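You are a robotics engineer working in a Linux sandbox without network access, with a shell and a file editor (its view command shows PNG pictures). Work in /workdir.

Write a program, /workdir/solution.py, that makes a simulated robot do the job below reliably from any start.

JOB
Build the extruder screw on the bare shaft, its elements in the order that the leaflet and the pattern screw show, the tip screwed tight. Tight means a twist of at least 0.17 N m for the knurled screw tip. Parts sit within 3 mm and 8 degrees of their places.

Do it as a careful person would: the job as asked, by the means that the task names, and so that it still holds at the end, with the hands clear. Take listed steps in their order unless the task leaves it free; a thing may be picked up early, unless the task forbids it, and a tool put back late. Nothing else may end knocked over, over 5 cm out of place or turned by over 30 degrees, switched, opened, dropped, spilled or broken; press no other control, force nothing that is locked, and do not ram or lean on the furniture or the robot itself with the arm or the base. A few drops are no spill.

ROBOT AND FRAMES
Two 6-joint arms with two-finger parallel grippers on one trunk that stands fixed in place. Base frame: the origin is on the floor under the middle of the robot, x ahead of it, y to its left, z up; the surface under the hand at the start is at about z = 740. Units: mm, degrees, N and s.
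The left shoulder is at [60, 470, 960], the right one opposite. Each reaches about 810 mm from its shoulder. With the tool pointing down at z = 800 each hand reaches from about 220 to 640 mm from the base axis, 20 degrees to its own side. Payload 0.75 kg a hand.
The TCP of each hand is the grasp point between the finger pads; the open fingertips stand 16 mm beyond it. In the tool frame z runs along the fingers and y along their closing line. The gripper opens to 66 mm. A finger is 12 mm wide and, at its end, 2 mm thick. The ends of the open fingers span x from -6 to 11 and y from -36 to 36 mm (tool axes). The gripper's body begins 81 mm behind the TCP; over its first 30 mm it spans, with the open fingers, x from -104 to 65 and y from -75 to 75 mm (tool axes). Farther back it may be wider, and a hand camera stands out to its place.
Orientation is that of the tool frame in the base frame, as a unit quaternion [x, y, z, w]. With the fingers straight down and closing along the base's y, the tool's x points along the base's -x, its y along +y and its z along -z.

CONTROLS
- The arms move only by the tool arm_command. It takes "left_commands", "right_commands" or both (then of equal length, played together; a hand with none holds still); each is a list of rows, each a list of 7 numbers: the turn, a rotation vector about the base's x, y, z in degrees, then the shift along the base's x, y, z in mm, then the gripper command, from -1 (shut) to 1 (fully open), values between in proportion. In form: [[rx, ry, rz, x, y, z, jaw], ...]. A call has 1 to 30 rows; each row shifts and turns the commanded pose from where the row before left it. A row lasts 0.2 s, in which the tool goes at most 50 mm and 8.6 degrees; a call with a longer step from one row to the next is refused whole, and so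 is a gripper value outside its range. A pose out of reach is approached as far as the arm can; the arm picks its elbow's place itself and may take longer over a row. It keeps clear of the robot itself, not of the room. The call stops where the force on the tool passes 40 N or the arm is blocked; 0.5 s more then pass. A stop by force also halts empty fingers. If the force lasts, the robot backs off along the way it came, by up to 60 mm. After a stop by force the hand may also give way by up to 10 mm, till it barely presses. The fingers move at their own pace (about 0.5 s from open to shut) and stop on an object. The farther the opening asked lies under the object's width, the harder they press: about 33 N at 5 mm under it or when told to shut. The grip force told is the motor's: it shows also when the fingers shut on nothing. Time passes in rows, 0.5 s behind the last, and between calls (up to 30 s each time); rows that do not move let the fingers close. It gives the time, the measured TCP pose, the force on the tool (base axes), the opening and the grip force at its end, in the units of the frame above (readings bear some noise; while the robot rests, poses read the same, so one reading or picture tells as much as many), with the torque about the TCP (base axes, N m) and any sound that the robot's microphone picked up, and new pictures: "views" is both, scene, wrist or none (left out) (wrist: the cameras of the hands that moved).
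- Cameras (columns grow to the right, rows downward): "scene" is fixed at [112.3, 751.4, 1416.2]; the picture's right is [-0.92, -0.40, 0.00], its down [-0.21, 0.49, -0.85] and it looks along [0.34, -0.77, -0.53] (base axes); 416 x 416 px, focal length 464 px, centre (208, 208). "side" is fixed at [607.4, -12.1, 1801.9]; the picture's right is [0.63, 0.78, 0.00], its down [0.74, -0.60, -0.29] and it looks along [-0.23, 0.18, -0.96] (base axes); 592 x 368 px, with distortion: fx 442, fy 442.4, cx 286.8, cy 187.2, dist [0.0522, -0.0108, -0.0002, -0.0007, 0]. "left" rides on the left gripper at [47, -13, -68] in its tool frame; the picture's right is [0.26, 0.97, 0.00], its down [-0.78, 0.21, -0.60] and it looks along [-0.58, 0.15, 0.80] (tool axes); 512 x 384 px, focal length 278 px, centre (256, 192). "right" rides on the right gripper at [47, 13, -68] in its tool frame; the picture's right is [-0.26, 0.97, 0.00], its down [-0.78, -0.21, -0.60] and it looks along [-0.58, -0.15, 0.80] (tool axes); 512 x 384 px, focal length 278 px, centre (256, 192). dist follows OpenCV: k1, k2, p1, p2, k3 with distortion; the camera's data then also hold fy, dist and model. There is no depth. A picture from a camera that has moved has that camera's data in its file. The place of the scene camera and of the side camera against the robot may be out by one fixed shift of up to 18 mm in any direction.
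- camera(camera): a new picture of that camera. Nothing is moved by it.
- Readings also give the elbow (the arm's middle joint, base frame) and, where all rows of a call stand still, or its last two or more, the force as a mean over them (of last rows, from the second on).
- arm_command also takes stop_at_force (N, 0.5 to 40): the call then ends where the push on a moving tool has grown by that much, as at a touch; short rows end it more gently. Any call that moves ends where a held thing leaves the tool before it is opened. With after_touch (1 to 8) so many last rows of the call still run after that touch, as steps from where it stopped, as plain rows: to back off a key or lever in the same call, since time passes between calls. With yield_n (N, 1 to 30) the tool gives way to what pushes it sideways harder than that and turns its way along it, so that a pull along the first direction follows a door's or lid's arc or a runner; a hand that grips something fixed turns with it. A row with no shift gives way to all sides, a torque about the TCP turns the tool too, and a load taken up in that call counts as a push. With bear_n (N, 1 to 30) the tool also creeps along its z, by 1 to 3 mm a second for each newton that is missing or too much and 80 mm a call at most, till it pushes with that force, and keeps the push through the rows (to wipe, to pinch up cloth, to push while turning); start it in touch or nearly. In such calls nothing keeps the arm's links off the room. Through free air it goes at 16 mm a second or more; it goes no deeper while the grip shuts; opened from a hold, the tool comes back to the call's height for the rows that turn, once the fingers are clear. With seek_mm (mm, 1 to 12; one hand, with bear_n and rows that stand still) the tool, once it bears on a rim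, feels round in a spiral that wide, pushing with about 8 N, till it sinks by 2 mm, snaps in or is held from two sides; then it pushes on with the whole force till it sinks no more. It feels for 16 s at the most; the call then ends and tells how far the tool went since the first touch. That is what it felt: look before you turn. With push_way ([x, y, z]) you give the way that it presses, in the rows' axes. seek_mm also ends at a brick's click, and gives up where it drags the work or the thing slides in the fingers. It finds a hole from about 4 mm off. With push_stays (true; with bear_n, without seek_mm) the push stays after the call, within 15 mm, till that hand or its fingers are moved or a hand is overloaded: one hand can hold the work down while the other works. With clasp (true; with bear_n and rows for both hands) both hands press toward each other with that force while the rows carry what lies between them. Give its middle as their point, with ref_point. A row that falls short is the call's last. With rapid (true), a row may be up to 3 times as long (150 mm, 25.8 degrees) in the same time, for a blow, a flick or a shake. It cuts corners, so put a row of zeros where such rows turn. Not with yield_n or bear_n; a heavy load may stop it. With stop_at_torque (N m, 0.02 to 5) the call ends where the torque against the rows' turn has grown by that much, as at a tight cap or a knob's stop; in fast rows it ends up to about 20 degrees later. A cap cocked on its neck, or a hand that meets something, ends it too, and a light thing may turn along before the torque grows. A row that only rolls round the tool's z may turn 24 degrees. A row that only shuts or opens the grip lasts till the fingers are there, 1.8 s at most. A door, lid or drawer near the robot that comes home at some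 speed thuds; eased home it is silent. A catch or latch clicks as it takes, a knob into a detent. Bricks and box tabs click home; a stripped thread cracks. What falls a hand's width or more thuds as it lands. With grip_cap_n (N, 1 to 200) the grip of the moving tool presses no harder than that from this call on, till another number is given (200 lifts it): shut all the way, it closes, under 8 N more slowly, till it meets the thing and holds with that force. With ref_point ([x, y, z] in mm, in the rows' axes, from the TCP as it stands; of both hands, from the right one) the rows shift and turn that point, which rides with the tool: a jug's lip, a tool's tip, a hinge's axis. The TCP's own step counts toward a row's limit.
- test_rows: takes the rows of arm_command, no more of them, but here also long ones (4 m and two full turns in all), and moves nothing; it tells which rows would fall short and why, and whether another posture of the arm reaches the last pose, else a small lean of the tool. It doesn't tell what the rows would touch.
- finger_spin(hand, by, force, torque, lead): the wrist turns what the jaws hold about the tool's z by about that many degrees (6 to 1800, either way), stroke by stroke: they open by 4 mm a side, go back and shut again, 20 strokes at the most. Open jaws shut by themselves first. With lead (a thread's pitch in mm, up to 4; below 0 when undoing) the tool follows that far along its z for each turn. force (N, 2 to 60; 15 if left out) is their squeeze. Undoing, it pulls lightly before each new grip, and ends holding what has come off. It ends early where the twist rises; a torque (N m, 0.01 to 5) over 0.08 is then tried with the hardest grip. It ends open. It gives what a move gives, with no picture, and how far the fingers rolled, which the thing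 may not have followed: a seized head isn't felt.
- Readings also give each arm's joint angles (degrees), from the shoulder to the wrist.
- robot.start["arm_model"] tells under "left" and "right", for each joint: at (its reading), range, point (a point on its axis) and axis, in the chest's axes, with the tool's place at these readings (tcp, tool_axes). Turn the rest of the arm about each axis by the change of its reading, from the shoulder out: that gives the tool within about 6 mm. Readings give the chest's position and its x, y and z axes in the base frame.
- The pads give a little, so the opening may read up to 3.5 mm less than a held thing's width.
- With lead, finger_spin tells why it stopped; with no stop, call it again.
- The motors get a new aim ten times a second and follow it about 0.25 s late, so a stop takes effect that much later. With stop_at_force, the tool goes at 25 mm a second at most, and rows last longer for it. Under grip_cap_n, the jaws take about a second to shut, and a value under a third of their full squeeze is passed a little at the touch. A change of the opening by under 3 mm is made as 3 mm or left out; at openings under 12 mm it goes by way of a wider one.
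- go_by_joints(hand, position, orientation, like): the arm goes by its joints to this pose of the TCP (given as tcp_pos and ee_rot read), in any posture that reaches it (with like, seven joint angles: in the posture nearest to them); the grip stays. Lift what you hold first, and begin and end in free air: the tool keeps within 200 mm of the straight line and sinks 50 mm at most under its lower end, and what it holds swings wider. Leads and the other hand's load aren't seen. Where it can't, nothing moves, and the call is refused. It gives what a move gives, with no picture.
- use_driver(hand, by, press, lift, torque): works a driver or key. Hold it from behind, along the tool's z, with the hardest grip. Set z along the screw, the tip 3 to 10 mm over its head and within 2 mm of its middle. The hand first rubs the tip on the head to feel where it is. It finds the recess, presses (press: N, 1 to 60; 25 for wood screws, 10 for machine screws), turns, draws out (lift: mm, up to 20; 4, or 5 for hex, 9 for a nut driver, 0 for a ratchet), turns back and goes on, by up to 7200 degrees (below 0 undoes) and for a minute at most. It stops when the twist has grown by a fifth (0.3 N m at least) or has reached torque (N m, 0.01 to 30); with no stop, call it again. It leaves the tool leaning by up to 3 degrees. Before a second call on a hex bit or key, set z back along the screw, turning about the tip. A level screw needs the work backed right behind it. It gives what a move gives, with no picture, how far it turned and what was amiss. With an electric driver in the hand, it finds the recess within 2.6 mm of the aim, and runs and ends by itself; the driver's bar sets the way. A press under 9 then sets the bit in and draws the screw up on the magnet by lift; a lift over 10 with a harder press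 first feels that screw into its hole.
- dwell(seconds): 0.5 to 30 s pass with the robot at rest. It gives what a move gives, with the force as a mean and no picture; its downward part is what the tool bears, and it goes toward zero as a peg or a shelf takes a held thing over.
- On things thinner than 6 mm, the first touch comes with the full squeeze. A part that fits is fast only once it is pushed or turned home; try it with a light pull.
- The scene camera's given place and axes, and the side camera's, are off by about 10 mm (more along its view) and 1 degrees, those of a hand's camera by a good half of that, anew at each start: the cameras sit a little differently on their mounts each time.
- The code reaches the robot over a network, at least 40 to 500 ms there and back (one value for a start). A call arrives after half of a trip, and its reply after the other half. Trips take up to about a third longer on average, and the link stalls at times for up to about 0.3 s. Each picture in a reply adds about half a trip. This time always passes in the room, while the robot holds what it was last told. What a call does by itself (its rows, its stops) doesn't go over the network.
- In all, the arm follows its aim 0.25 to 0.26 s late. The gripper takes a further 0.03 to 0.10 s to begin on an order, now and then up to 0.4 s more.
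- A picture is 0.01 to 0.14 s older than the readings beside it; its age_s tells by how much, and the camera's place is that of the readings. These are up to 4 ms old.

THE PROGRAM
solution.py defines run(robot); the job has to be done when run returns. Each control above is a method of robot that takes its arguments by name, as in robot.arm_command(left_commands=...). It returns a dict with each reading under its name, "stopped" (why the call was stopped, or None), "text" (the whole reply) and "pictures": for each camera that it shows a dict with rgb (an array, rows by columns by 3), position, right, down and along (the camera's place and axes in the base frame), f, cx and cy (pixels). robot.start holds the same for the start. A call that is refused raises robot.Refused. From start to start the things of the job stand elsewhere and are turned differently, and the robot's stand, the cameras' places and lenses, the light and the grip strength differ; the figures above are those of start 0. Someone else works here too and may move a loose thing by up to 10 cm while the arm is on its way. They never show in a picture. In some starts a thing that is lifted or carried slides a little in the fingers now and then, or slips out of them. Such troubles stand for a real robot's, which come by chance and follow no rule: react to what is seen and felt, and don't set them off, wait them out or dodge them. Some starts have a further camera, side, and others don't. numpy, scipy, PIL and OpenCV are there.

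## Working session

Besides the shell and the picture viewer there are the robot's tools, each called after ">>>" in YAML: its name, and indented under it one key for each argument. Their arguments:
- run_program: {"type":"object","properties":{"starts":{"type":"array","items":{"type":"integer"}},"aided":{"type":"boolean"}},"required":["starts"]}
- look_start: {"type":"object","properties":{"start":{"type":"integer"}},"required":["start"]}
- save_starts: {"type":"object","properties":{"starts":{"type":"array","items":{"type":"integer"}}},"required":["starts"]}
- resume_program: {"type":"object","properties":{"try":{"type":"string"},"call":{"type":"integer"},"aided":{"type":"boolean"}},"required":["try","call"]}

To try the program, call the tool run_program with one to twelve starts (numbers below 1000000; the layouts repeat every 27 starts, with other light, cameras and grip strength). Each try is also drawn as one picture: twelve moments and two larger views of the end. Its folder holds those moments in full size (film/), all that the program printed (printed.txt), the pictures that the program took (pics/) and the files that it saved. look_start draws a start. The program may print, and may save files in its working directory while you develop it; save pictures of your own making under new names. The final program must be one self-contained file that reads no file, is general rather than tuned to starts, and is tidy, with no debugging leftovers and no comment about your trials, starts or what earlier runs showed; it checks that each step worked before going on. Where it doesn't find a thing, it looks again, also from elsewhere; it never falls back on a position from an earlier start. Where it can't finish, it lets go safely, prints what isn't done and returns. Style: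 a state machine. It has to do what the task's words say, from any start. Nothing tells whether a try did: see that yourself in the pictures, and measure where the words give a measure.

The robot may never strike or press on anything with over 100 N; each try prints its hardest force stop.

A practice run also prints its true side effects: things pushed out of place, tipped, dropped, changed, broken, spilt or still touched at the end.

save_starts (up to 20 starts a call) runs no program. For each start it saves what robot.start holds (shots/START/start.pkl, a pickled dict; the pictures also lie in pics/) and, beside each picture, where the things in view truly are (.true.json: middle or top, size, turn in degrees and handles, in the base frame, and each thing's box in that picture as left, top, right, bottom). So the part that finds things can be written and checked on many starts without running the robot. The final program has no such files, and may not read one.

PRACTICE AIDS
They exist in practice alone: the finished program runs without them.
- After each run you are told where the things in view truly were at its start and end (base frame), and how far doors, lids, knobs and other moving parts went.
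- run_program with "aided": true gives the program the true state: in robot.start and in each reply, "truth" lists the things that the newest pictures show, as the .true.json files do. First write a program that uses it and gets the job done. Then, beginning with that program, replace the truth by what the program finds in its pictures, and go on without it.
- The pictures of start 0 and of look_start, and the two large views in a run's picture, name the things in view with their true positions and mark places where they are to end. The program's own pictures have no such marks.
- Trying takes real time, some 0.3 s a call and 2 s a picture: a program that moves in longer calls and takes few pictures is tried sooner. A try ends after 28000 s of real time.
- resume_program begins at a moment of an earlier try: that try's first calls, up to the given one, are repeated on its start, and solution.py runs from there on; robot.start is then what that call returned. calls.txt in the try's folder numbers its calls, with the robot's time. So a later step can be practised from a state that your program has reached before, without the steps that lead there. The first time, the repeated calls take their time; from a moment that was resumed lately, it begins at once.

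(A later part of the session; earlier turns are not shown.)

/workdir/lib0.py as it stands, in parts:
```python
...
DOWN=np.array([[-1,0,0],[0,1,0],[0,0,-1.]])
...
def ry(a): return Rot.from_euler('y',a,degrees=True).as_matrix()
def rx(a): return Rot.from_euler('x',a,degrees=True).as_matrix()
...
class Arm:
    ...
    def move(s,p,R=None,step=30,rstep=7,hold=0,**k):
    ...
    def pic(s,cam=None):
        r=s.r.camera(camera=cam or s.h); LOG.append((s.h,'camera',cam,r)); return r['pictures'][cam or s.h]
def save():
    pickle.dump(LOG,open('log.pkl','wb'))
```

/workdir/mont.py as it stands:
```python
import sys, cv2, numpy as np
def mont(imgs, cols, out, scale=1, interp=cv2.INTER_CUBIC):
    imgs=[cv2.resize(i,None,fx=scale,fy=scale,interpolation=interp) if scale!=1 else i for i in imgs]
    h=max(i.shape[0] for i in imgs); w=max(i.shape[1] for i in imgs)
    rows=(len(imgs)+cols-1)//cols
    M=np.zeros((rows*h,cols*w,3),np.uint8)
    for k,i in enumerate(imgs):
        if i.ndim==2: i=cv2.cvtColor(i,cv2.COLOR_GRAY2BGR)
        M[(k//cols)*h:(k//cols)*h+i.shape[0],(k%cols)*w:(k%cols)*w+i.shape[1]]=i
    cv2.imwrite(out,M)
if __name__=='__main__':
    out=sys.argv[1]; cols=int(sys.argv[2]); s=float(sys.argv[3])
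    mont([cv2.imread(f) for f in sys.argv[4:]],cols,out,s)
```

View /workdir/tmp/a.png

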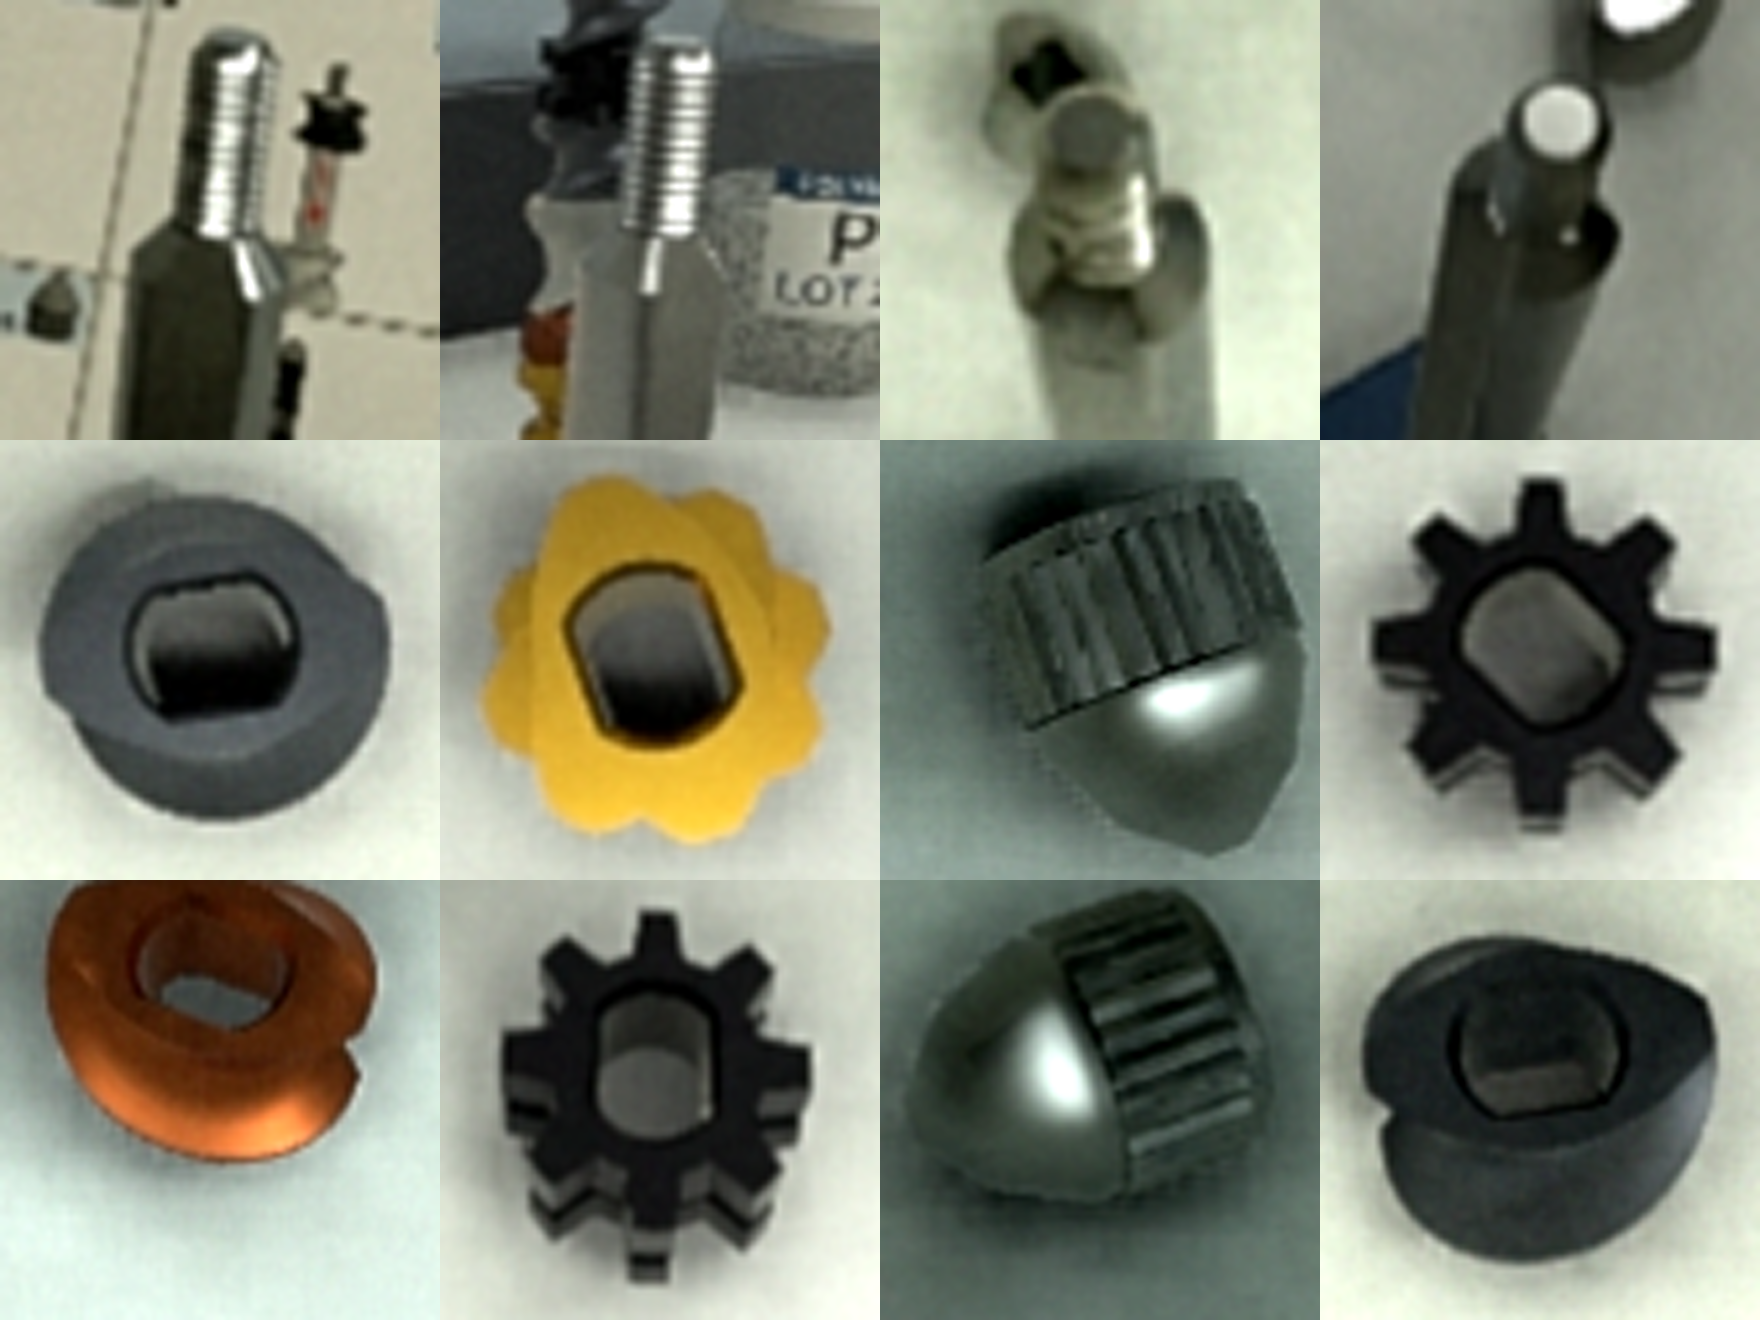

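```bash
cd /workdir
cat > vis.py <<'E'
import numpy as np, cv2
from scipy.spatial.transform import Rotation as Rot

def turn(v):
    return Rot.from_rotvec(np.radians(v)).as_matrix()
def rz(a): return turn([0,0,a])
def unit(v): return v/np.maximum(np.linalg.norm(v,axis=-1,keepdims=True),1e-12)

def lobes(theta, outer=12.5, root=7.8):
    a=np.abs((theta+np.pi/2)%np.pi-np.pi/2)
    c=outer+root; flank=2*np.arccos(c/(2*outer)); crest=np.pi/2-flank
    phi=np.clip(np.pi/2-crest/2-a,0,flank)
    return np.sqrt(c*c-(outer*np.sin(phi))**2)-outer*np.cos(phi)
def flatted(theta, radius, half):
    return np.minimum(radius, half/np.maximum(np.abs(np.sin(theta)),1e-6))

class Solid:
    """stack of slices (z0,z1,radius(theta,z))"""
    def __init__(s, slices, bore=None, rims=None, nth=72, dz=1.5):
        s.z0=min(a[0] for a in slices); s.z1=max(a[1] for a in slices)
        th=np.radians(np.arange(360)); zs=np.arange(s.z0+0.125,s.z1,0.25)
        s.table=np.zeros((len(zs),360))
        s.skins=[]; rp=[]; rt=[]; tag=[]
        t=np.arange(nth)*2*np.pi/nth
        def ring(f,z,t):
            r=f(t,z)+0*t
            return np.stack([r*np.cos(t),r*np.sin(t),z+0*r],-1)
        def rim(f,z,k):
            fine=ring(f,z,np.radians(np.arange(0,360.1,0.5)))
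            run=np.r_[0,np.cumsum(np.linalg.norm(np.diff(fine,axis=0),axis=1))]
            if run[-1]<3: return
            n=int(min(80,max(24,run[-1]/0.9)))
            i=np.searchsorted(run,(np.arange(n)+.5)*run[-1]/n).clip(1,len(fine)-2)
            rp.append(fine[i]); rt.append(unit(fine[i+1]-fine[i-1])); tag.append(np.full(n,k))
        for z0,z1,f,*ends in slices:
            m=(zs>=z0)&(zs<z1)
            s.table[m]=f(th[None,:],zs[m][:,None])
            n=int(min(40,max(2,(z1-z0)/dz))); z=(z0+(np.arange(n)+.5)*(z1-z0)/n)[:,None]
            P=ring(f,z,t[None,:]+0*z)
            N=unit(np.cross(ring(f,z,t[None,:]+0.01+0*z)-ring(f,z,t[None,:]-0.01+0*z),ring(f,z+0.02,t[None,:]+0*z)-ring(f,z-0.02,t[None,:]+0*z)))
            s.skins.append((P,N))
            e=ends[0] if ends else (1,1)
            if e[0]: rim(f,z0,1)
            if e[1]: rim(f,z1,2 if z1==s.z1 else 1)
        s.hole=np.zeros(360)
        if bore:
            s.hole=flatted(th,*bore[:2])
            c=bore[2]
            rim(lambda t,z:flatted(t,bore[0]+c,bore[1]+c),s.z1,3)
            rim(lambda t,z:flatted(t,bore[0],bore[1]),s.z0+c,4)
        s.rp=np.concatenate(rp); s.rt=np.concatenate(rt); s.tag=np.concatenate(tag)
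        s.reach=2*s.table.max()
    def inside(s,P,slack=0.25):
        i=np.floor((P[...,2]-s.z0)*4).astype(int); ok=(i>=0)&(i<len(s.table))
        j=np.rint(np.degrees(np.arctan2(P[...,1],P[...,0]))).astype(int)%360
        r=np.hypot(P[...,0],P[...,1])
        return ok&(r<s.table[i.clip(0,len(s.table)-1),j]-slack)&(r>s.hole[j]+slack*(s.hole[j]>0)-1e-9)
    def hides(s,P,eye,far=None):
        d=unit(eye-P); t=np.linspace(0.6,far or 1.5*s.reach,40)
        return s.inside(P[:,None]+d[:,None]*t[None,:,None]).any(1)
    def edges(s,eye):
        P=[s.rp]; N=[unit(np.cross(s.rt,s.rp-eye))]; T=[s.tag]
        for p,n in s.skins:
            g=np.einsum('ijk,ijk->ij',n,unit(p-eye))
            for a,b in (((slice(None),slice(None)),None),):
                g2=np.roll(g,-1,1); m=g*g2<0; w=(g[m]/(g[m]-g2[m]))[:,None]
                P.append(p[m]*(1-w)+np.roll(p,-1,1)[m]*w); N.append(unit(n[m]*(1-w)+np.roll(n,-1,1)[m]*w)); T.append(np.zeros(m.sum(),int))
            m=g[:-1]*g[1:]<0; w=(g[:-1][m]/(g[:-1][m]-g[1:][m]))[:,None]
            P.append(p[:-1][m]*(1-w)+p[1:][m]*w); N.append(unit(n[:-1][m]*(1-w)+n[1:][m]*w)); T.append(np.zeros(m.sum(),int))
        P,N,T=np.concatenate(P),np.concatenate(N),np.concatenate(T)
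        k=~s.hides(P,eye)
        return P[k],N[k],T[k]

def models(root=7.8,outer=12.5,bore=(5.5,4.3,0.6),kroot=7.8):
    M={}
    for name,h,k in (('feed',24,1),('metering',16,1),('reverse',12,-1)):
        M[name]=Solid([(0,h,lambda t,z,h=h,k=k:lobes(t-k*np.pi*z/h,outer,root))],bore,dz=h/14)
    M['kneading']=Solid([(4*i,4*i+4,lambda t,z,i=i:lobes(t-i*np.pi/4,outer,kroot)+0*z) for i in range(5)],bore)
    def teeth(t,z):
        a=np.abs((t+np.pi/8)%(np.pi/4)-np.pi/8)
        return np.interp(np.degrees(a),[0,6.5,13,22.5],[outer,outer,8.3,8.3])+0*z
    M['mixer']=Solid([(0,5,teeth),(5,9,lambda t,z:8.3+0*t+0*z,(0,0)),(9,14,teeth)],bore,nth=144,dz=2.5)
    return M

class View:
    def __init__(s,pic):
        s.rgb=pic['rgb']; s.f=pic['f']; s.c=np.array([pic['cx']-.5,pic['cy']-.5])
        u,_,vt=np.linalg.svd(np.array([pic['right'],pic['down'],pic['along']],float).T)
        s.R=u@vt; s.p=np.array(pic['position'],float)
        s.log=cv2.GaussianBlur(np.log(s.rgb.astype(np.float32)+18),(0,0),0.7)
        s.gx=cv2.Scharr(s.log,-1,1,0)/32; s.gy=cv2.Scharr(s.log,-1,0,1)/32
        s.h,s.w=s.rgb.shape[:2]
        s.free=np.ones((s.h,s.w),np.float32); s.free[:2]=s.free[-2:]=0; s.free[:,:2]=s.free[:,-2:]=0
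        s._maps=None
    def project(s,P):
        Q=(np.asarray(P,float)-s.p)@s.R
        return Q[...,:2]/np.maximum(Q[...,2:],1.0)*s.f+s.c
    def ray(s,uv):
        uv=np.asarray(uv,float)
        return np.concatenate([(uv-s.c)/s.f,np.ones(uv.shape[:-1]+(1,))],-1)@s.R.T
    def on_plane(s,uv,z):
        r=s.ray(uv); return s.p+r*((z-s.p[2])/r[...,2:])
    def sample(s,img,uv):
        uv=uv.astype(np.float32)
        return cv2.remap(img,uv[...,0],uv[...,1],cv2.INTER_LINEAR,borderMode=cv2.BORDER_CONSTANT,borderValue=0)
    def strength(s,uv,n):
        gx,gy=s.sample(s.gx,uv),s.sample(s.gy,uv)
        nx,ny=n[:,None,0:1],n[:,None,1:2]
        a=np.sqrt(((gx*nx+gy*ny)**2).mean(-1)); b=np.sqrt(((gx*ny-gy*nx)**2).mean(-1))
        return a,b
    def maps(s):
        if s._maps is None:
            s._maps=[]
            tot=(s.gx**2+s.gy**2).mean(-1)
            for k in range(12):
                a=k*np.pi/12; q=((s.gx*np.float32(np.cos(a))+s.gy*np.float32(np.sin(a)))**2).mean(-1)
                m=np.sqrt(q); e=m/(m+0.025)*(q/(tot+1e-9))**2
                s._maps.append((e-cv2.blur(e,(9,9)))*s.free)
            s._maps=np.array(s._maps,np.float32)
        return s._maps
    def outline(s,solid,R,p):
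        P,N,T=solid.edges((s.p-p)@R)
        P=P@R.T+p; n=unit((N@R.T@s.R)[:,:2])
        return P,s.project(P),n,T
    def search(s,uv,n,reach):
        maps=s.maps(); b=np.rint(np.arctan2(n[:,1],n[:,0])/np.pi*12).astype(int)%12
        q=np.rint(uv).astype(int); acc=np.zeros((2*reach+1,2*reach+1),np.float32)
        for (u,v),k in zip(q,b):
            u0,v0,u1,v1=max(u-reach,0),max(v-reach,0),min(u+reach+1,s.w),min(v+reach+1,s.h)
            if u1>u0 and v1>v0: acc[v0-v+reach:v1-v+reach,u0-u+reach:u1-u+reach]+=maps[k,v0:v1,u0:u1]
        return acc/max(len(q),1)
    def match(s,uv,n,reach):
        """signed offset to best edge along n, and its weight"""
        t=np.arange(-reach-.5,reach+.51,0.5)
        q=uv[:,None]+n[:,None]*t[None,:,None]
        a,b=s.strength(q,n)
        free=s.sample(s.free,q)>0.99
        peak=(a[:,1:-1]>=a[:,:-2])&(a[:,1:-1]>a[:,2:])&free[:,1:-1]
        m=a[:,1:-1]; e=m/(m+0.025)*(m*m/(m*m+b[:,1:-1]**2+1e-9))**3*peak
        i=np.argmax(e*np.exp(-0.5*(t[1:-1]/(0.7*reach))**2),1); r=np.arange(len(i))
        l,c,h=a[r,i],a[r,i+1],a[r,i+2]
        off=t[i+1]+0.25*np.clip((l-h)/np.minimum(l-2*c+h,-1e-9),-2,2)
        return off,e[r,i],free[:,len(t)//2]

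def jac(view,P,n,pivot):
    """d(pixel along n)/d(rotation about pivot in degrees, shift)"""
    Q=(P-view.p)@view.R
    g=np.c_[n,-(n*Q[:,:2]).sum(1)/Q[:,2]]*(view.f/Q[:,2:])@view.R.T
    return np.c_[np.cross(P-pivot,g)*np.pi/180,g]

def draw(view,items,scale=3,box=None,norm=True):
    im=view.rgb[...,::-1].astype(np.float32)
    x0,y0,x1,y1=box if box else (0,0,view.w,view.h)
    M=np.array([[scale,0,(0.5-x0)*scale-.5],[0,scale,(0.5-y0)*scale-.5]],np.float32)
    im=cv2.warpAffine(im,M,(int((x1-x0)*scale),int((y1-y0)*scale)),flags=cv2.INTER_CUBIC)
    if norm:
        lo,hi=np.percentile(im,0.5),np.percentile(im,99.5); im=(im-lo)/(hi-lo+1e-6)*255
    im=np.clip(im,0,255).astype(np.uint8)
    cols=[(0,0,255),(0,255,0),(255,0,255),(255,255,0),(0,255,255),(255,128,0),(255,255,255)]
    for uv,T in items:
        for q,t in zip(uv,T if np.ndim(T) else [T]*len(uv)):
            if abs(q).max()<5000: cv2.circle(im,(int(((q[0]-x0+.5)*scale-.5)*8),int(((q[1]-y0+.5)*scale-.5)*8)),8,cols[t%7],-1,cv2.LINE_AA,3)
    return im
E
cat > t1.py <<'E'
from vis import *
from mont import mont
import pickle,time
M=models()
def cams(run):
    return [(h,r) for h,rows,k,r in pickle.load(open(f'runs/{run}/log.pkl','rb')) if rows=='camera']
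A=cams('003_start0'); B=cams('004_start0')
truth=pickle.load(open('runs/003_start0/log.pkl','rb'))[0][3]['truth']
def kind(t): return [k for k in list(M)+['tip'] if k in t['name']][0]
def fit(v,solid,R,p,sig,its=(4,3,2,2,1.5,1.5)):
    R0,p0=R,p
    for reach in its:
        P,uv,n,T=v.outline(solid,R,p)
        off,w,free=v.match(uv,n,reach)
        J=jac(v,P,n,p); x0=np.r_[np.degrees(Rot.from_matrix(R@R0.T).as_rotvec()),p-p0]; x=np.zeros(6)
        for k in range(4):
            r=off-J@x; ww=w/(1+(r/(0.35*reach))**2)**2
            x=np.linalg.solve(J.T@(J*ww[:,None])+np.diag(1/sig**2),J.T@(ww*off)-x0/sig**2)
        R=turn(x[:3])@R; p=p+x[3:]
    return R,p,(w*np.exp(-(off/0.8)**2))[free].mean()
if __name__=='__main__':
  ims=[]
  for (h,r),c in [(A[8],(443,315)),(A[9],(443,315)),(A[10],(337,249)),(A[11],(337,249)),(B[25],(366,-90)),(B[26],(366,-90)),(B[27],(403,-23)),(B[27],(366,-90)),(B[28],(403,-23)),(B[28],(366,-90)),(B[29],(258,171)),(B[30],(258,171))]:
    v=View(r['pictures'][h]); t=[t for t in truth if tuple(t['centre'][:2])==c][0]
    s=M[kind(t)]; R=rz(t['yaw']); p=np.r_[c,740.]
    t0=time.time()
    P,uv,n,T=v.outline(s,R,p); acc=v.search(uv,n,40); j,i=np.unravel_index(acc.argmax(),acc.shape)
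    mid=v.project(p+[0,0,8]); p2=v.on_plane(mid+[i-40,j-40],748)-[0,0,8]
    R2,p3,sc=fit(v,s,R,p2,np.array([5,5,10,10,10,10.]))
    print(kind(t),round(float(acc.max()),2),round(sc,2),np.round(p3-p,1),np.round(np.degrees(Rot.from_matrix(R2@R.T).as_rotvec()),1),len(P),round(time.time()-t0,2))
    P,uv,n,T=v.outline(s,R2,p3); m=uv.mean(0).round(); ims.append(draw(v,[(uv,T)],5,(m[0]-44,m[1]-44,m[0]+44,m[1]+44)))
  mont(ims,4,'tmp/a.png')
E
python3 t1.py
```

```text
metering 0.09 0.4 [-5.  -9.1  6.7] [ 0.3 -0.1  3.6] 216 0.09
metering 0.14 0.34 [ -1.  -14.9  -1.4] [4.2 0.8 4.1] 233 0.07
kneading 0.08 0.18 [ -0.3 -17.8  -5.5] [-4.7  1.3  2.2] 351 0.08
kneading 0.07 0.2 [ -1.4 -10.2  -2.3] [-1.2  0.2 -0.3] 360 0.07
reverse 0.0 nan [-22.8 -11.4   0. ] [0. 0. 0.] 235 0.06
reverse 0.13 0.61 [0.2 4.3 7.4] [5.6 3.  0.8] 254 0.06
feed 0.08 0.18 [16.8 13.7 -0.5] [-1.1 -1.3 -4.3] 218 0.06
reverse 0.2 0.48 [ 0.8 -3.9 -0.9] [ 0.4  1.3 -0.1] 219 0.07
feed 0.17 0.48 [ 0.  -2.6  1.1] [1.5 2.2 0.6] 229 0.07
reverse 0.18 0.58 [ 1.6 -1.1  0.9] [ 0.   4.3 -0. ] 241 0.07
mixer 0.08 0.32 [-11.8  -9.9   7. ] [-3.2 -3.3  2.9] 270 0.07
mixer 0.11 0.42 [-14.8 -10.6  10.2] [-2.4  1.6  3.6] 279 0.07/workdir/t1.py:20: RuntimeWarning: Mean of empty slice.
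  return R,p,(w*np.exp(-(off/0.8)**2))[free].mean()
numpy/_core/_methods.py:144: RuntimeWarning: invalid value encountered in scalar divide
  ret = ret.dtype.type(ret / rcount)
```

View /workdir/tmp/a.png

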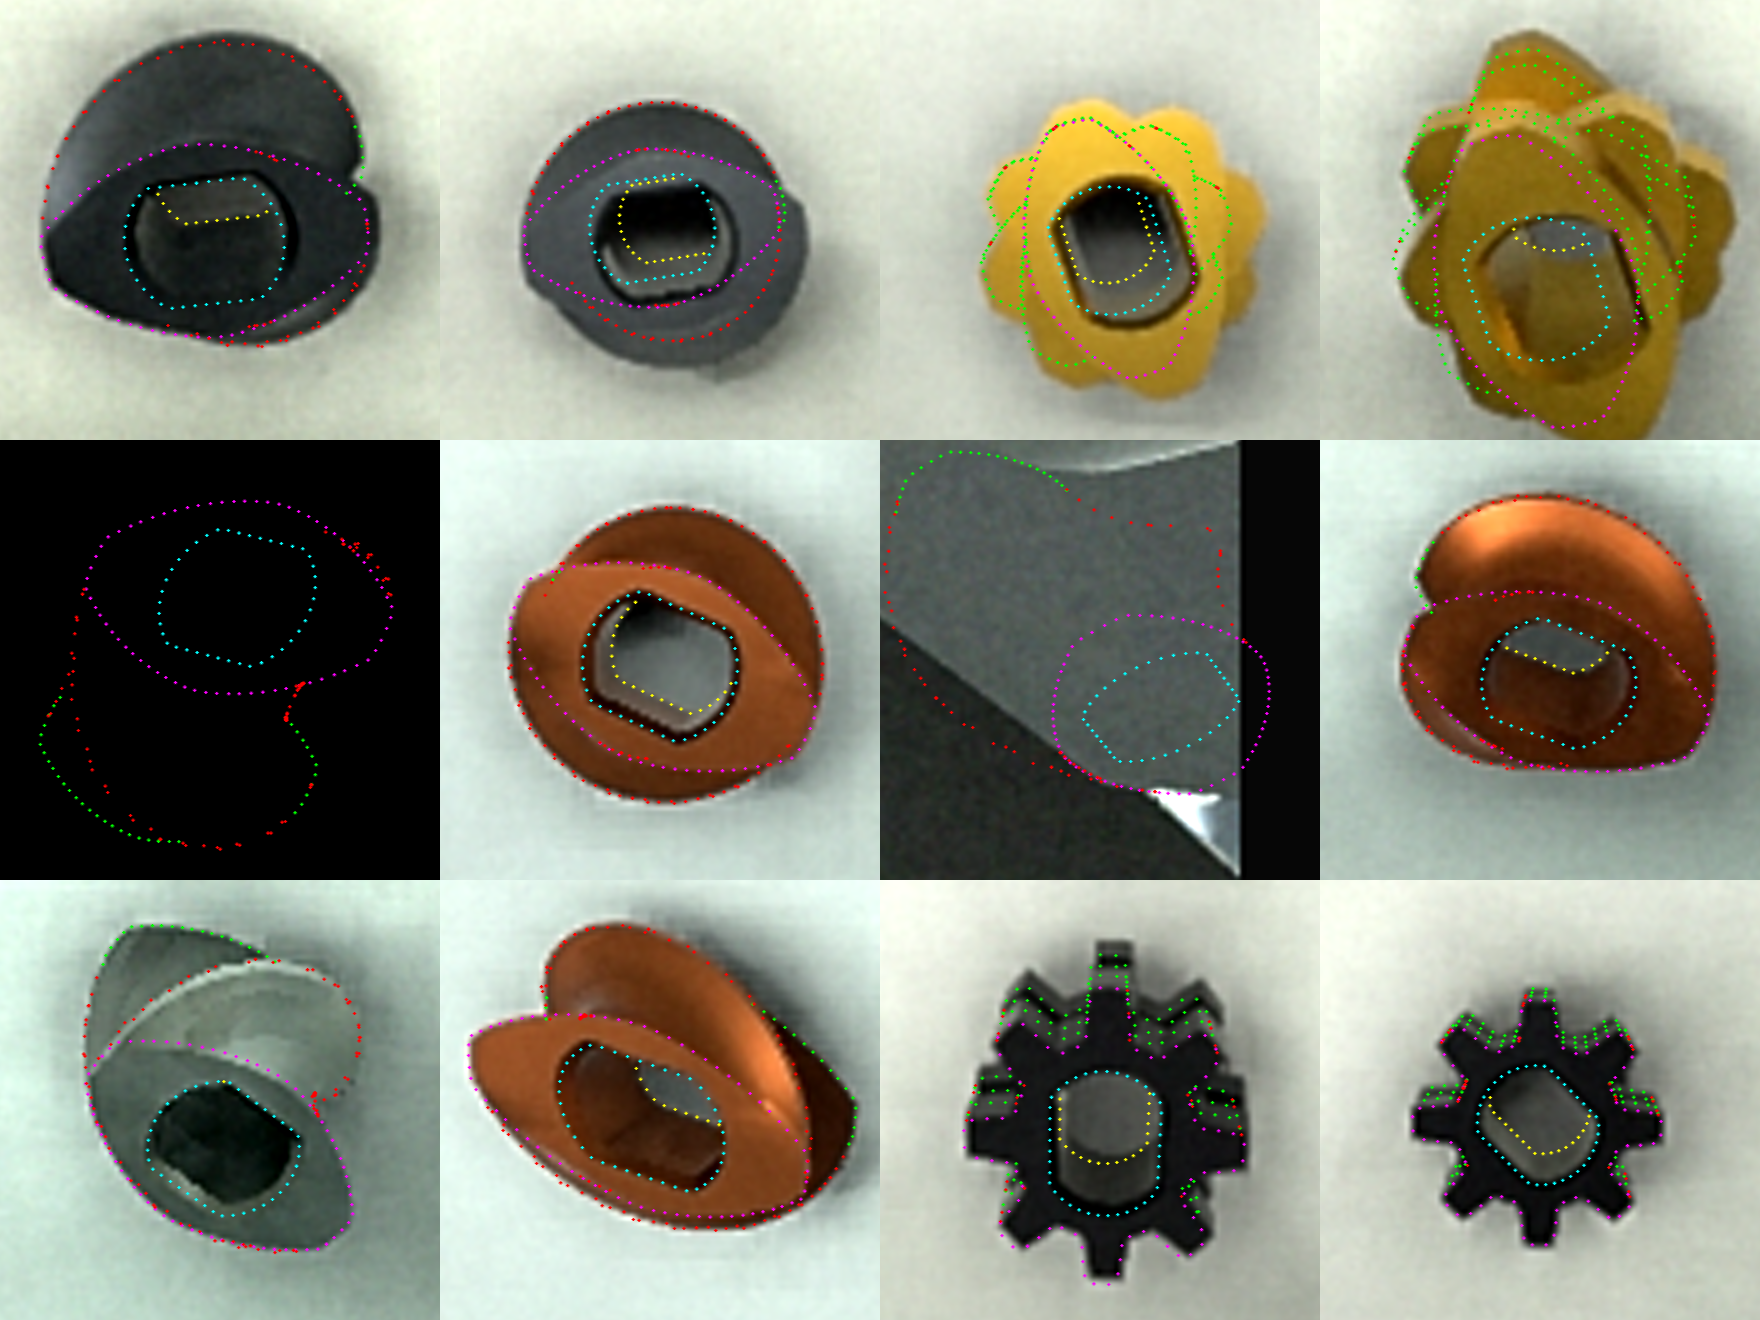

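```bash
cd /workdir; cat > t2.py <<'E'
from vis import *
from mont import mont
import pickle
for h in ('left','right'):
  acc=[]
  for s in range(40):
    d=pickle.load(open(f'shots/{s}/start.pkl','rb'))
    v=View(d['pictures'][h]); R=Rot.from_quat(d[h+'_ee_rot']).as_matrix(); p=np.array(d[h+'_tcp_pos'])
    if s<4: print(h,s,np.round((v.p-p)@R,1),np.round((R.T@v.R).T.ravel(),3))
    acc.append(v.rgb)
  ims=[a[90:220,110:400,::-1].copy() for a in acc[:12]]
  mont(ims,4,f'tmp/{h}.png',1.5)
  cv2.imwrite(f'tmp/{h}_mean.png',np.mean(acc,0)[...,::-1].astype(np.uint8))
mont([cv2.imread('tmp/left_mean.png'),cv2.imread('tmp/right_mean.png')],2,'tmp/a.png',1.7)
a=cv2.imread('tmp/a.png'); b=cv2.imread('tmp/left.png'); cv2.imwrite('tmp/a.png',np.vstack([a[:,:1740],b[:,:1740]]))
E
python3 t2.py
```

```text
left 0 [ 47.3 -13.6 -68. ] [ 0.256  0.967 -0.002 -0.778  0.205 -0.594 -0.574  0.153  0.804]
left 1 [ 48.5 -12.4 -68.1] [ 0.256  0.967 -0.    -0.776  0.205 -0.597 -0.577  0.153  0.803]
left 2 [ 46.7 -12.7 -67.8] [ 0.255  0.967  0.001 -0.774  0.205 -0.599 -0.579  0.152  0.801]
left 3 [ 47.2 -13.5 -68.3] [ 0.257  0.966 -0.001 -0.776  0.205 -0.596 -0.576  0.154  0.803]
right 0 [ 46.8  12.5 -67.9] [-0.258  0.966  0.002 -0.777 -0.206 -0.595 -0.575 -0.155  0.804]
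right 1 [ 48.1  12.4 -67.8] [-0.255  0.967 -0.    -0.776 -0.205 -0.596 -0.576 -0.152  0.803]
right 2 [ 47.1  13.3 -67.4] [-0.257  0.967  0.001 -0.774 -0.205 -0.599 -0.579 -0.154  0.801]
right 3 [ 46.7  12.3 -67.7] [-0.257  0.966 -0.    -0.776 -0.207 -0.596 -0.576 -0.153  0.803]
```

View /workdir/tmp/a.png

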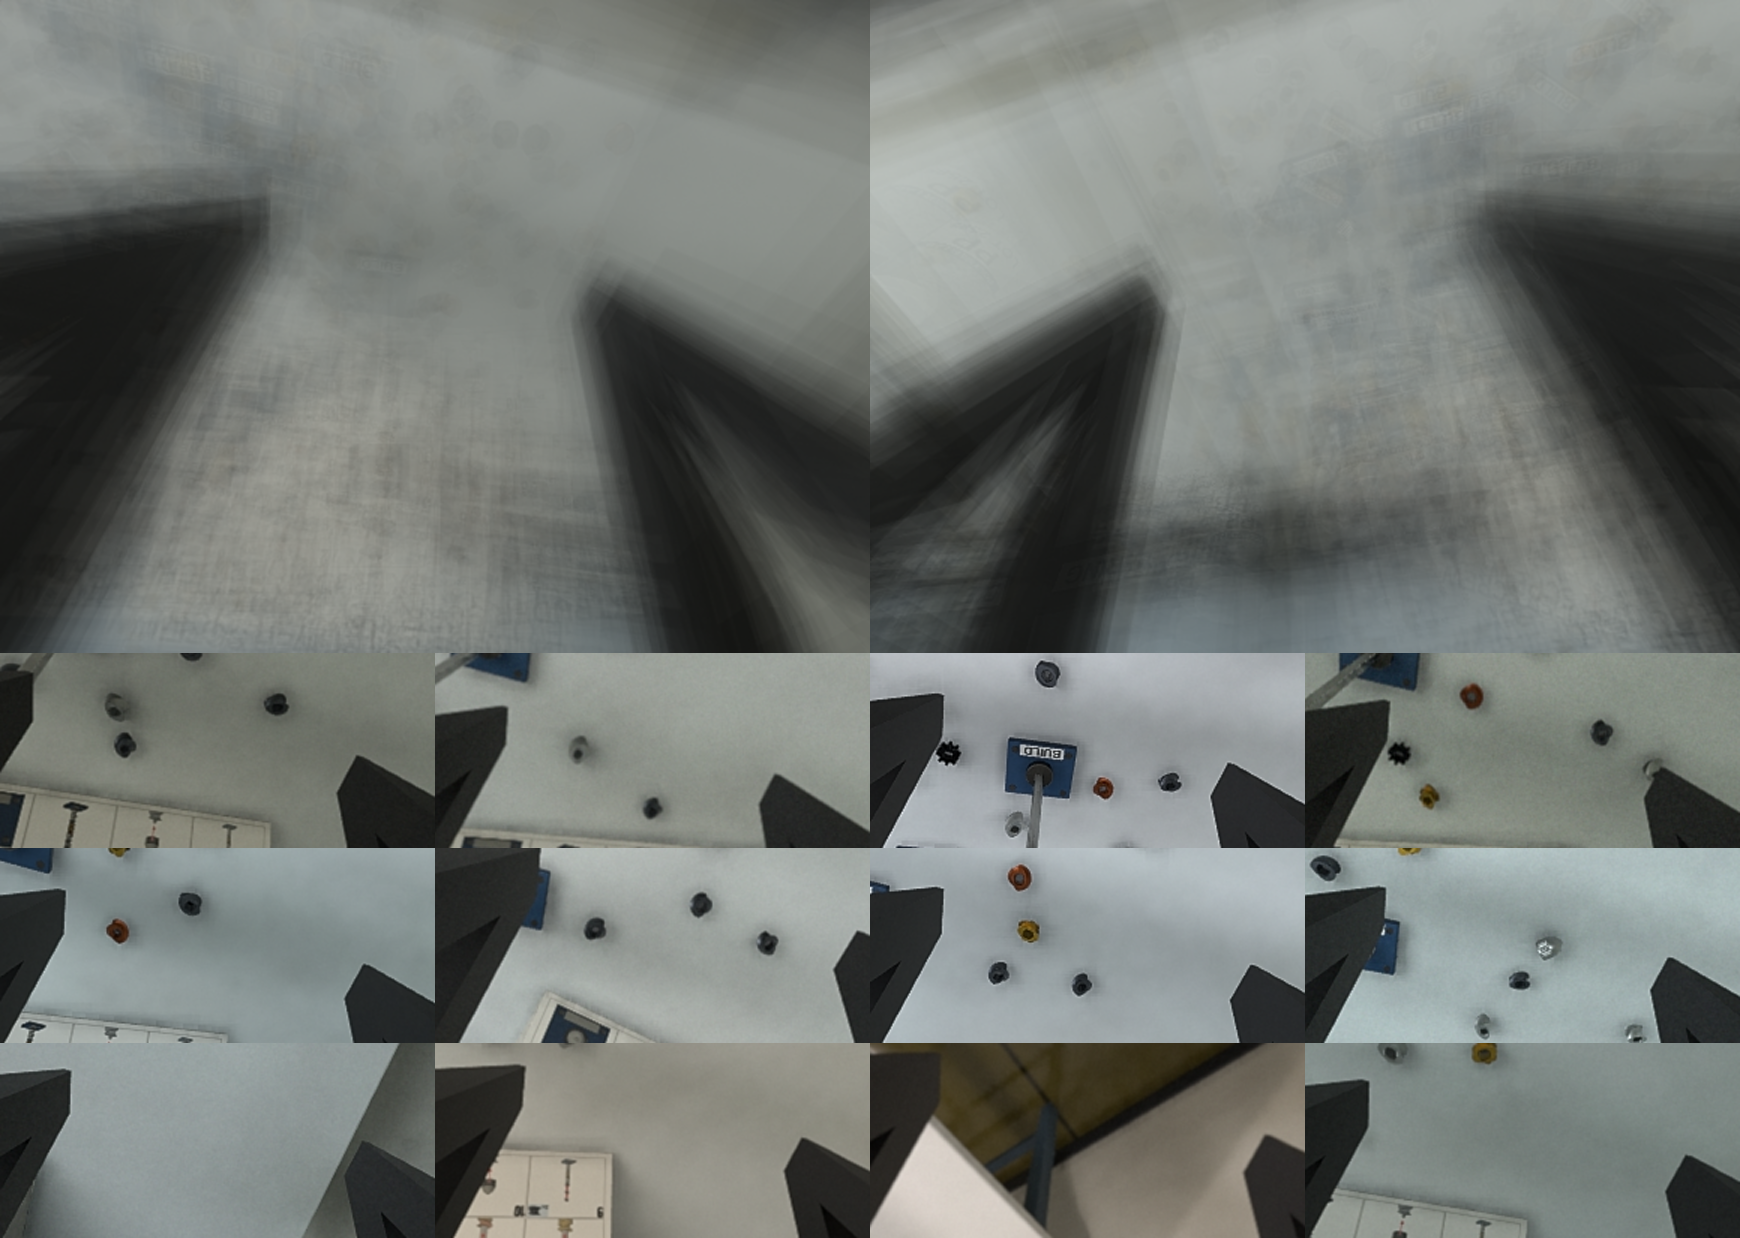

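```bash
cd /workdir; cat > ex3.py <<'E'
def run(robot):
    A={h:Arm(robot,h) for h in ('left','right')}
    rng=np.random.default_rng(1)
    T=np.array([t['centre'] for t in robot.start['truth']]); c=T.mean(0)
    for h,sg in (('left',1),('right',-1)):
        A[h].move([330,sg*470,1100],DOWN)
    for h,sg in (('left',1),('right',-1)):
        a=A[h]
        a.move([400,sg*400,1000],ry(20)@DOWN)
        for j in [1,0.4,-0.2,-0.7,1]:
            a.jaw=j; a.move(a.cp,hold=4); a.pic()
        a.move([400,sg*400,1100],DOWN)
        for i in range(22):
            p=np.array([rng.uniform(250,500),rng.uniform(-80,300)*sg,rng.uniform(1045,1100)])
            d=c-p; yaw=np.degrees(np.arctan2(d[1],d[0]))+rng.uniform(-30,30)
            yaw=np.clip(yaw,-sg*45-110,-sg*45+110)
            R=rz(yaw)@ry(rng.uniform(0,18))@rx(rng.uniform(-10,10))@DOWN
            if np.hypot(p[0]-60,p[1]-sg*470)>560: continue
            r=robot.test_rows(**{h+'_commands':[list(np.degrees(Rot.from_matrix(R@a.cR.T).as_rotvec()))+list(p-a.cp)+[1]]})
            if i<2: print(r)
            if 'short' in r['text'] and 'no row' not in r['text'].lower(): print(r['text']); continue
            a.move(p,R,hold=2); a.pic()
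        a.move([330,sg*470,1100],DOWN)
    save()
E
cat lib0.py ex3.py > solution.py
```

```text
(no output)
```

>>> run_program:
  starts: [0]
  aided: true

```text
start 0: the program ran to its end; ended at 122 s after 114 calls; force stops 0; side effects: none; picture: runs/005_start0/film.png
truly, at the start (base frame, mm): feed element middle [485.0, 143.0, 752.0], turned -129.0 degrees; feed element middle [300.0, 29.0, 752.0], turned 28.0 degrees; metering element middle [443.0, 315.0, 748.0], turned -72.0 degrees; kneading block middle [337.0, 249.0, 750.0], turned 27.0 degrees; kneading block middle [227.0, 26.0, 750.0], turned 66.0 degrees; reverse element middle [366.0, -90.0, 746.0], turned 53.0 degrees; feed element middle [403.0, -23.0, 752.0], turned -144.0 degrees; metering element middle [404.0, 208.0, 748.0], turned -106.0 degrees; toothed mixer middle [258.0, 171.0, 747.0], turned 8.0 degrees; metering element middle [476.0, 37.0, 748.0], turned 91.0 degrees; metering element middle [533.0, 159.0, 748.0], turned -173.0 degrees; knurled screw tip middle [474.0, -197.0, 752.0], turned -162.0 degrees
truly, at the end (base frame, mm): feed element middle [485.0, 143.0, 752.0], turned -129.0 degrees; feed element middle [300.0, 29.0, 752.0], turned 28.0 degrees; metering element middle [443.0, 315.0, 748.0], turned -72.0 degrees; kneading block middle [337.0, 249.0, 750.0], turned 27.0 degrees; kneading block middle [227.0, 26.0, 750.0], turned 66.0 degrees; reverse element middle [366.0, -90.0, 746.0], turned 53.0 degrees; feed element middle [403.0, -23.0, 752.0], turned -144.0 degrees; metering element middle [404.0, 208.0, 748.0], turned -106.0 degrees; toothed mixer middle [258.0, 171.0, 747.0], turned 8.0 degrees; metering element middle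 [476.0, 37.0, 748.0], turned 91.0 degrees; metering element middle [533.0, 159.0, 748.0], turned -173.0 degrees; knurled screw tip middle [474.0, -197.0, 752.0], turned -162.0 degrees
 F [-10.4, -13.3, -7.1] None j [56.1, 31.5, 0.0, 45.0, 7.8, 114.3, -19.8]
right cmd [ 406.3 -183.6 1073.7] err [ 0.8 -1.8 -1.6] rot [-0.   2.1 -0.5] F [-8.8, -6.6, -6.8] None j [38.0, 30.5, 0.0, 44.4, 3.2, 117.9, -41.4]
right cmd [ 300.3 -295.5 1086.7] err [ 1.2 -1.4  3. ] rot [ 0.2  2.  -0.5] F [7.2, 6.1, 4.7] None j [39.7, -4.9, 0.0, 90.9, -6.2, 104.5, -29.3]
right cmd [ 345.4 -111.4 1045.9] err [-2.6 -2.9  3. ] rot [ 0.2  1.5 -0.3] F [-10.5, -14.1, -6.9] None j [55.4, 32.8, 0.0, 45.9, -9.8, 116.7, -24.8]
right cmd [ 437.1  -88.3 1056.5] err [-0.9 -2.8  1. ] rot [-1.1  1.8 -0.5] F [-4.6, -5.4, -1.2] None j [45.3, 47.7, 0.0, 14.7, -0.2, 115.8, -83.2]
right cmd [ 340.7 -209.1 1046.5] err [-0.5 -0.6 -2.4] rot [-0.5  2.2  0.3] F [8.7, 8.8, 3.6] None j [44.4, 9.4, 0.0, 81.4, -2.9, 96.6, -33.1]
right hand would fall short: row 1 (row 1: joint 5 at its end (1 is at the shoulder); short by 47.0 mm and 10.0 degrees; no clear posture reaches the last pose from here; it does with the tool turned by [29.0, -7.0, -6.0] degrees about the base axes)
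right cmd [ 465.3 -198.3 1078.1] err [-2.  -2.   1.5] rot [ 0.1  1.8 -0.3] F [-13.4, -10.2, -7.7] None j [39.1, 35.2, 0.0, 34.8, -14.4, 115.3, -58.7]
right cmd [ 268.8 -285.9 1074.7] err [ 2.1 -1.2  3.1] rot [-0.4  2.  -0.1] F [6.7, 6.4, 4.9] None j [43.8, -8.7, 0.0, 97.0, -4.0, 101.7, -44.5]
right cmd [ 258.5    9.  1082.1] err [ 0.4 -2.3  0.5] rot [ 0.2  0.3 -0.1] F [-7.7, -15.8, -8.1] None j [63.6, 38.8, 0.0, 27.1, 10.6, 111.7, 33.9]
right cmd [ 288.6 -113.9 1052.9] err [-1.2 -0.5 -5.3] rot [-0.9  2.3  0. ] F [6.9, 12.3, 5.0] None j [60.6, 15.7, 0.0, 71.9, -6.8, 97.2, -16.2]
right cmd [ 261.5   13.6 1055.5] err [ 1.1 -2.9 -0. ] rot [ 0.2  0.6 -0.3] F [-1.1, -2.1, 0.1] None j [62.3, 43.6, 0.0, 24.1, 13.9, 114.0, 37.7]
right cmd [ 488.5 -222.7 1081.9] err [ 0.2 -1.  -8. ] rot [-1.2  2.8 -0.6] F [13.4, 9.9, 5.6] None j [36.2, 22.8, 0.0, 57.3, -15.8, 92.4, -94.9]
right cmd [ 279.5  -56.9 1050.1] err [-2.5 -3.8  1. ] rot [0.  1.3 0.5] F [-6.0, -12.1, -5.4] None j [63.4, 26.4, 0.0, 54.5, -3.2, 104.8, 4.3]
right cmd [ 357.4 -180.4 1053.6] err [-0.5 -1.2 -3. ] rot [-0.4  2.2 -0.1] F [5.2, 6.3, 1.2] None j [47.2, 9.2, 0.0, 80.3, -6.2, 88.6, -28.5]
right cmd [ 304.1  -77.6 1070.5] err [-1.6 -3.1  1.4] rot [-0.1  1.4  0.3] F [-6.3, -12.1, -6.5] None j [62.3, 22.6, 0.0, 56.9, -10.0, 102.6, -25.4]
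right cmd [ 330. -470. 1100.] err [-0.1 -2.2  0.4] rot [0.7 0.9 0.2] F [3.2, -0.2, -1.0] None j [-1.0, -15.9, 0.0, 99.1, 0.7, 97.8, -1.1]
```

```bash
cd /workdir; R=$(ls -d runs/* | tail -1); echo $R; cut -c1-330 $R/printed.txt | head -30
```

```text
runs/005_start0
left cmd [ 330.  470. 1100.] err [0.4 0.3 2.6] rot [-0.6  0.5  0. ] F [6.0, -0.8, 3.9] None j [-0.5, -16.0, 0.0, 98.8, 0.6, 97.7, -0.5]
right cmd [ 330. -470. 1100.] err [ 1.7 -2.4  4.7] rot [ 0.9  0.6 -0.2] F [5.4, -0.2, 3.7] None j [-1.1, -15.6, 0.0, 98.0, 0.9, 98.2, -0.9]
left cmd [ 400.  400. 1000.] err [-2.9  2.3  2.4] rot [-0.4  0.1  0.2] F [-7.6, 1.8, -4.2] None j [9.2, 11.0, 0.0, 89.2, 3.7, 99.6, 9.2]
left cmd [ 400.  400. 1000.] err [-2.5  2.2  2.4] rot [-0.3  0.1  0.2] F [-7.5, 1.7, -2.0] None j [9.3, 11.1, 0.0, 89.0, 3.7, 99.7, 9.3]
left cmd [ 400.  400. 1000.] err [-2.4  1.8  2.4] rot [-0.4  0.1  0.2] F [-5.8, 1.4, -0.7] None j [9.3, 11.2, 0.0, 89.0, 3.7, 99.7, 9.3]
left cmd [ 400.  400. 1000.] err [-2.4  1.5  2.4] rot [-0.5  0.1  0.2] F [-4.1, 0.8, -1.2] None j [9.3, 11.2, 0.0, 89.0, 3.8, 99.7, 9.3]
left cmd [ 400.  400. 1000.] err [-2.3  1.4  2.4] rot [-0.7  0.   0.2] F [-2.9, 0.9, 0.1] None j [9.3, 11.2, 0.0, 89.0, 3.9, 99.7, 9.3]
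left cmd [ 400.  400. 1000.] err [-2.   1.3  2.1] rot [-0.7  0.1  0.1] F [-2.0, -0.5, 0.4] None j [9.3, 11.2, 0.0, 88.9, 3.9, 99.7, 9.3]
left cmd [ 400.  400. 1100.] err [-0.4  2.2 -5.1] rot [-0.6  1.7  0. ] F [1.4, -0.9, -3.0] None j [10.8, -1.1, 0.0, 84.7, 1.0, 98.0, 10.9]
{'stopped': None, 'text': 'every row is in reach', 'every row is in reach': '', 'truth': [{'name': 'feed element', 'centre': [485.0, 143.0, 752.0], 'size': [25.0, 25.0, 24.0], 'yaw': -129.0, 'tilt': 0, 'foot_top_z': [740.0, 764.0]}, {'name': 'feed element', 'centre': [300.0, 29.0, 752.0], 'size': [25.0, 25.0, 24.0], 'yaw': 28.0,
left cmd [ 378.   281.2 1052.9] err [-1.5  2.9  1.3] rot [-0.4  1.2  0.4] F [-6.2, 4.7, -3.0] None j [30.6, 5.9, 0.0, 84.0, -0.3, 96.7, -28.0]
{'stopped': None, 'text': 'left hand would fall short: row 1 (row 1: joint 5 at its end (1 is at the shoulder); short by 46.0 mm and 24.0 degrees; no clear posture reaches the last pose from here; it does with the tool turned by [-12.0, -27.0, 7.0] degrees about the base axes)', 'left hand would fall short': 'row 1 (row 1: joint
left hand would fall short: row 1 (row 1: joint 5 at its end (1 is at the shoulder); short by 46.0 mm and 24.0 degrees; no clear posture reaches the last pose from here; it does with the tool turned by [-12.0, -27.0, 7.0] degrees about the base axes)
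left cmd [ 332.4  219.6 1061.7] err [ 0.7  1.7 -3.3] rot [ 0.5  2.  -0. ] F [5.3, -4.9, 0.8] None j [41.5, 5.2, 0.0, 84.1, 1.5, 95.7, -27.2]
left hand would fall short: row 1 (row 1: joint 5 at its end (1 is at the shoulder); short by 43.0 mm and 19.0 degrees; no clear posture reaches the last pose from here; it does with the tool turned by [-27.0, -11.0, 4.0] degrees about the base axes)
left cmd [ 490.4  195.4 1074.8] err [-1.2  0.9 -1.8] rot [0.9 1.8 0.2] F [-12.1, 7.5, -6.2] None j [32.1, 27.3, 0.0, 48.8, 1.1, 96.1, -113.0]
left cmd [ 259.9  120.9 1070.3] err [ 2.2 -1.  -2.9] rot [0.4 0.6 0.1] F [1.4, -1.9, -0.6] None j [61.2, 19.1, 0.0, 63.7, -2.5, 111.1, 18.6]
left cmd [ 287.   231.5 1082.6] err [-0.2 -2.6 -1.6] rot [ 0.3  1.  -0. ] F [4.7, -7.0, 3.4] None j [49.4, -1.8, 0.0, 88.5, -4.6, 98.8, 11.6]
left cmd [ 303.8  162.9 1089.3] err [-0.4  1.5  1.3] rot [ 0.   0.  -0.1] F [-4.8, 6.0, -3.8] None j [50.5, 7.9, 0.0, 74.2, 2.0, 99.8, 37.3]
left cmd [ 456.7  256.5 1081.3] err [-1.7 -0.9  0.9] rot [0.3 1.9 0.4] F [-7.9, 4.7, -3.3] None j [34.3, 24.8, 0.0, 52.1, -14.0, 109.8, -94.9]
left cmd [ 276.5  160.6 1065.9] err [ 1.8 -0.7 -4.2] rot [0.4 0.7 0.2] F [7.1, -8.3, 3.7] None j [50.8, 10.6, 0.0, 77.1, 7.8, 102.4, 32.6]
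left hand would fall short: row 1 (row 1: joint 5 at its end (1 is at the shoulder); short by 39.0 mm and 25.0 degrees; no clear posture reaches the last pose from here; it does with the tool turned by [-4.0, -29.0, -6.0] degrees about the base axes)
left cmd [ 396.6  239.1 1085. ] err [-3.  -0.3  0.1] rot [0.2 1.8 0.3] F [-7.6, 6.9, -4.8] None j [37.2, 15.1, 0.0, 65.6, -5.2, 106.8, -63.5]
left cmd [ 277.4   -2.8 1060.6] err [ 0.1  1.5 -7.8] rot [ 1.6  0.2 -0.1] F [-3.3, 5.9, -1.6] None j [63.3, 46.5, 0.0, 18.2, 5.7, 118.3, 92.2]
left cmd [ 330.  470. 1100.] err [ 0.5 -1.2 -0.6] rot [-0.7  0.7  0.1] F [2.1, 0.0, -1.3] None j [-0.3, -15.9, 0.0, 99.4, 0.7, 97.3, -0.1]
right cmd [ 400. -400. 1000.] err [-4.1 -3.6  4. ] rot [ 0.9  0.2 -0.4] F [-8.6, -1.7, -3.2] None j [8.9, 10.8, 0.0, 89.3, 4.0, 99.8, 9.1]
right cmd [ 400. -400. 1000.] err [-3.6 -3.2  4. ] rot [ 1.   0.3 -0.4] F [-8.7, -1.4, -3.1] None j [8.9, 10.9, 0.0, 89.1, 4.1, 99.9, 9.1]
right cmd [ 400. -400. 1000.] err [-3.4 -2.7  3.8] rot [ 1.   0.2 -0.4] F [-6.6, -0.8, -1.4] None j [8.9, 10.9, 0.0, 89.1, 4.3, 99.9, 9.1]
right cmd [ 400. -400. 1000.] err [-3.5 -3.   3.8] rot [ 0.8  0.4 -0.5] F [-8.3, -2.0, -3.9] None j [8.9, 11.0, 0.0, 89.0, 4.1, 100.1, 9.2]
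right cmd [ 400. -400. 1000.] err [-3.3 -2.5  4. ] rot [ 1.   0.4 -0.4] F [-6.4, -1.0, -2.0] None j [8.9, 11.1, 0.0, 88.9, 4.2, 100.1, 9.2]
```

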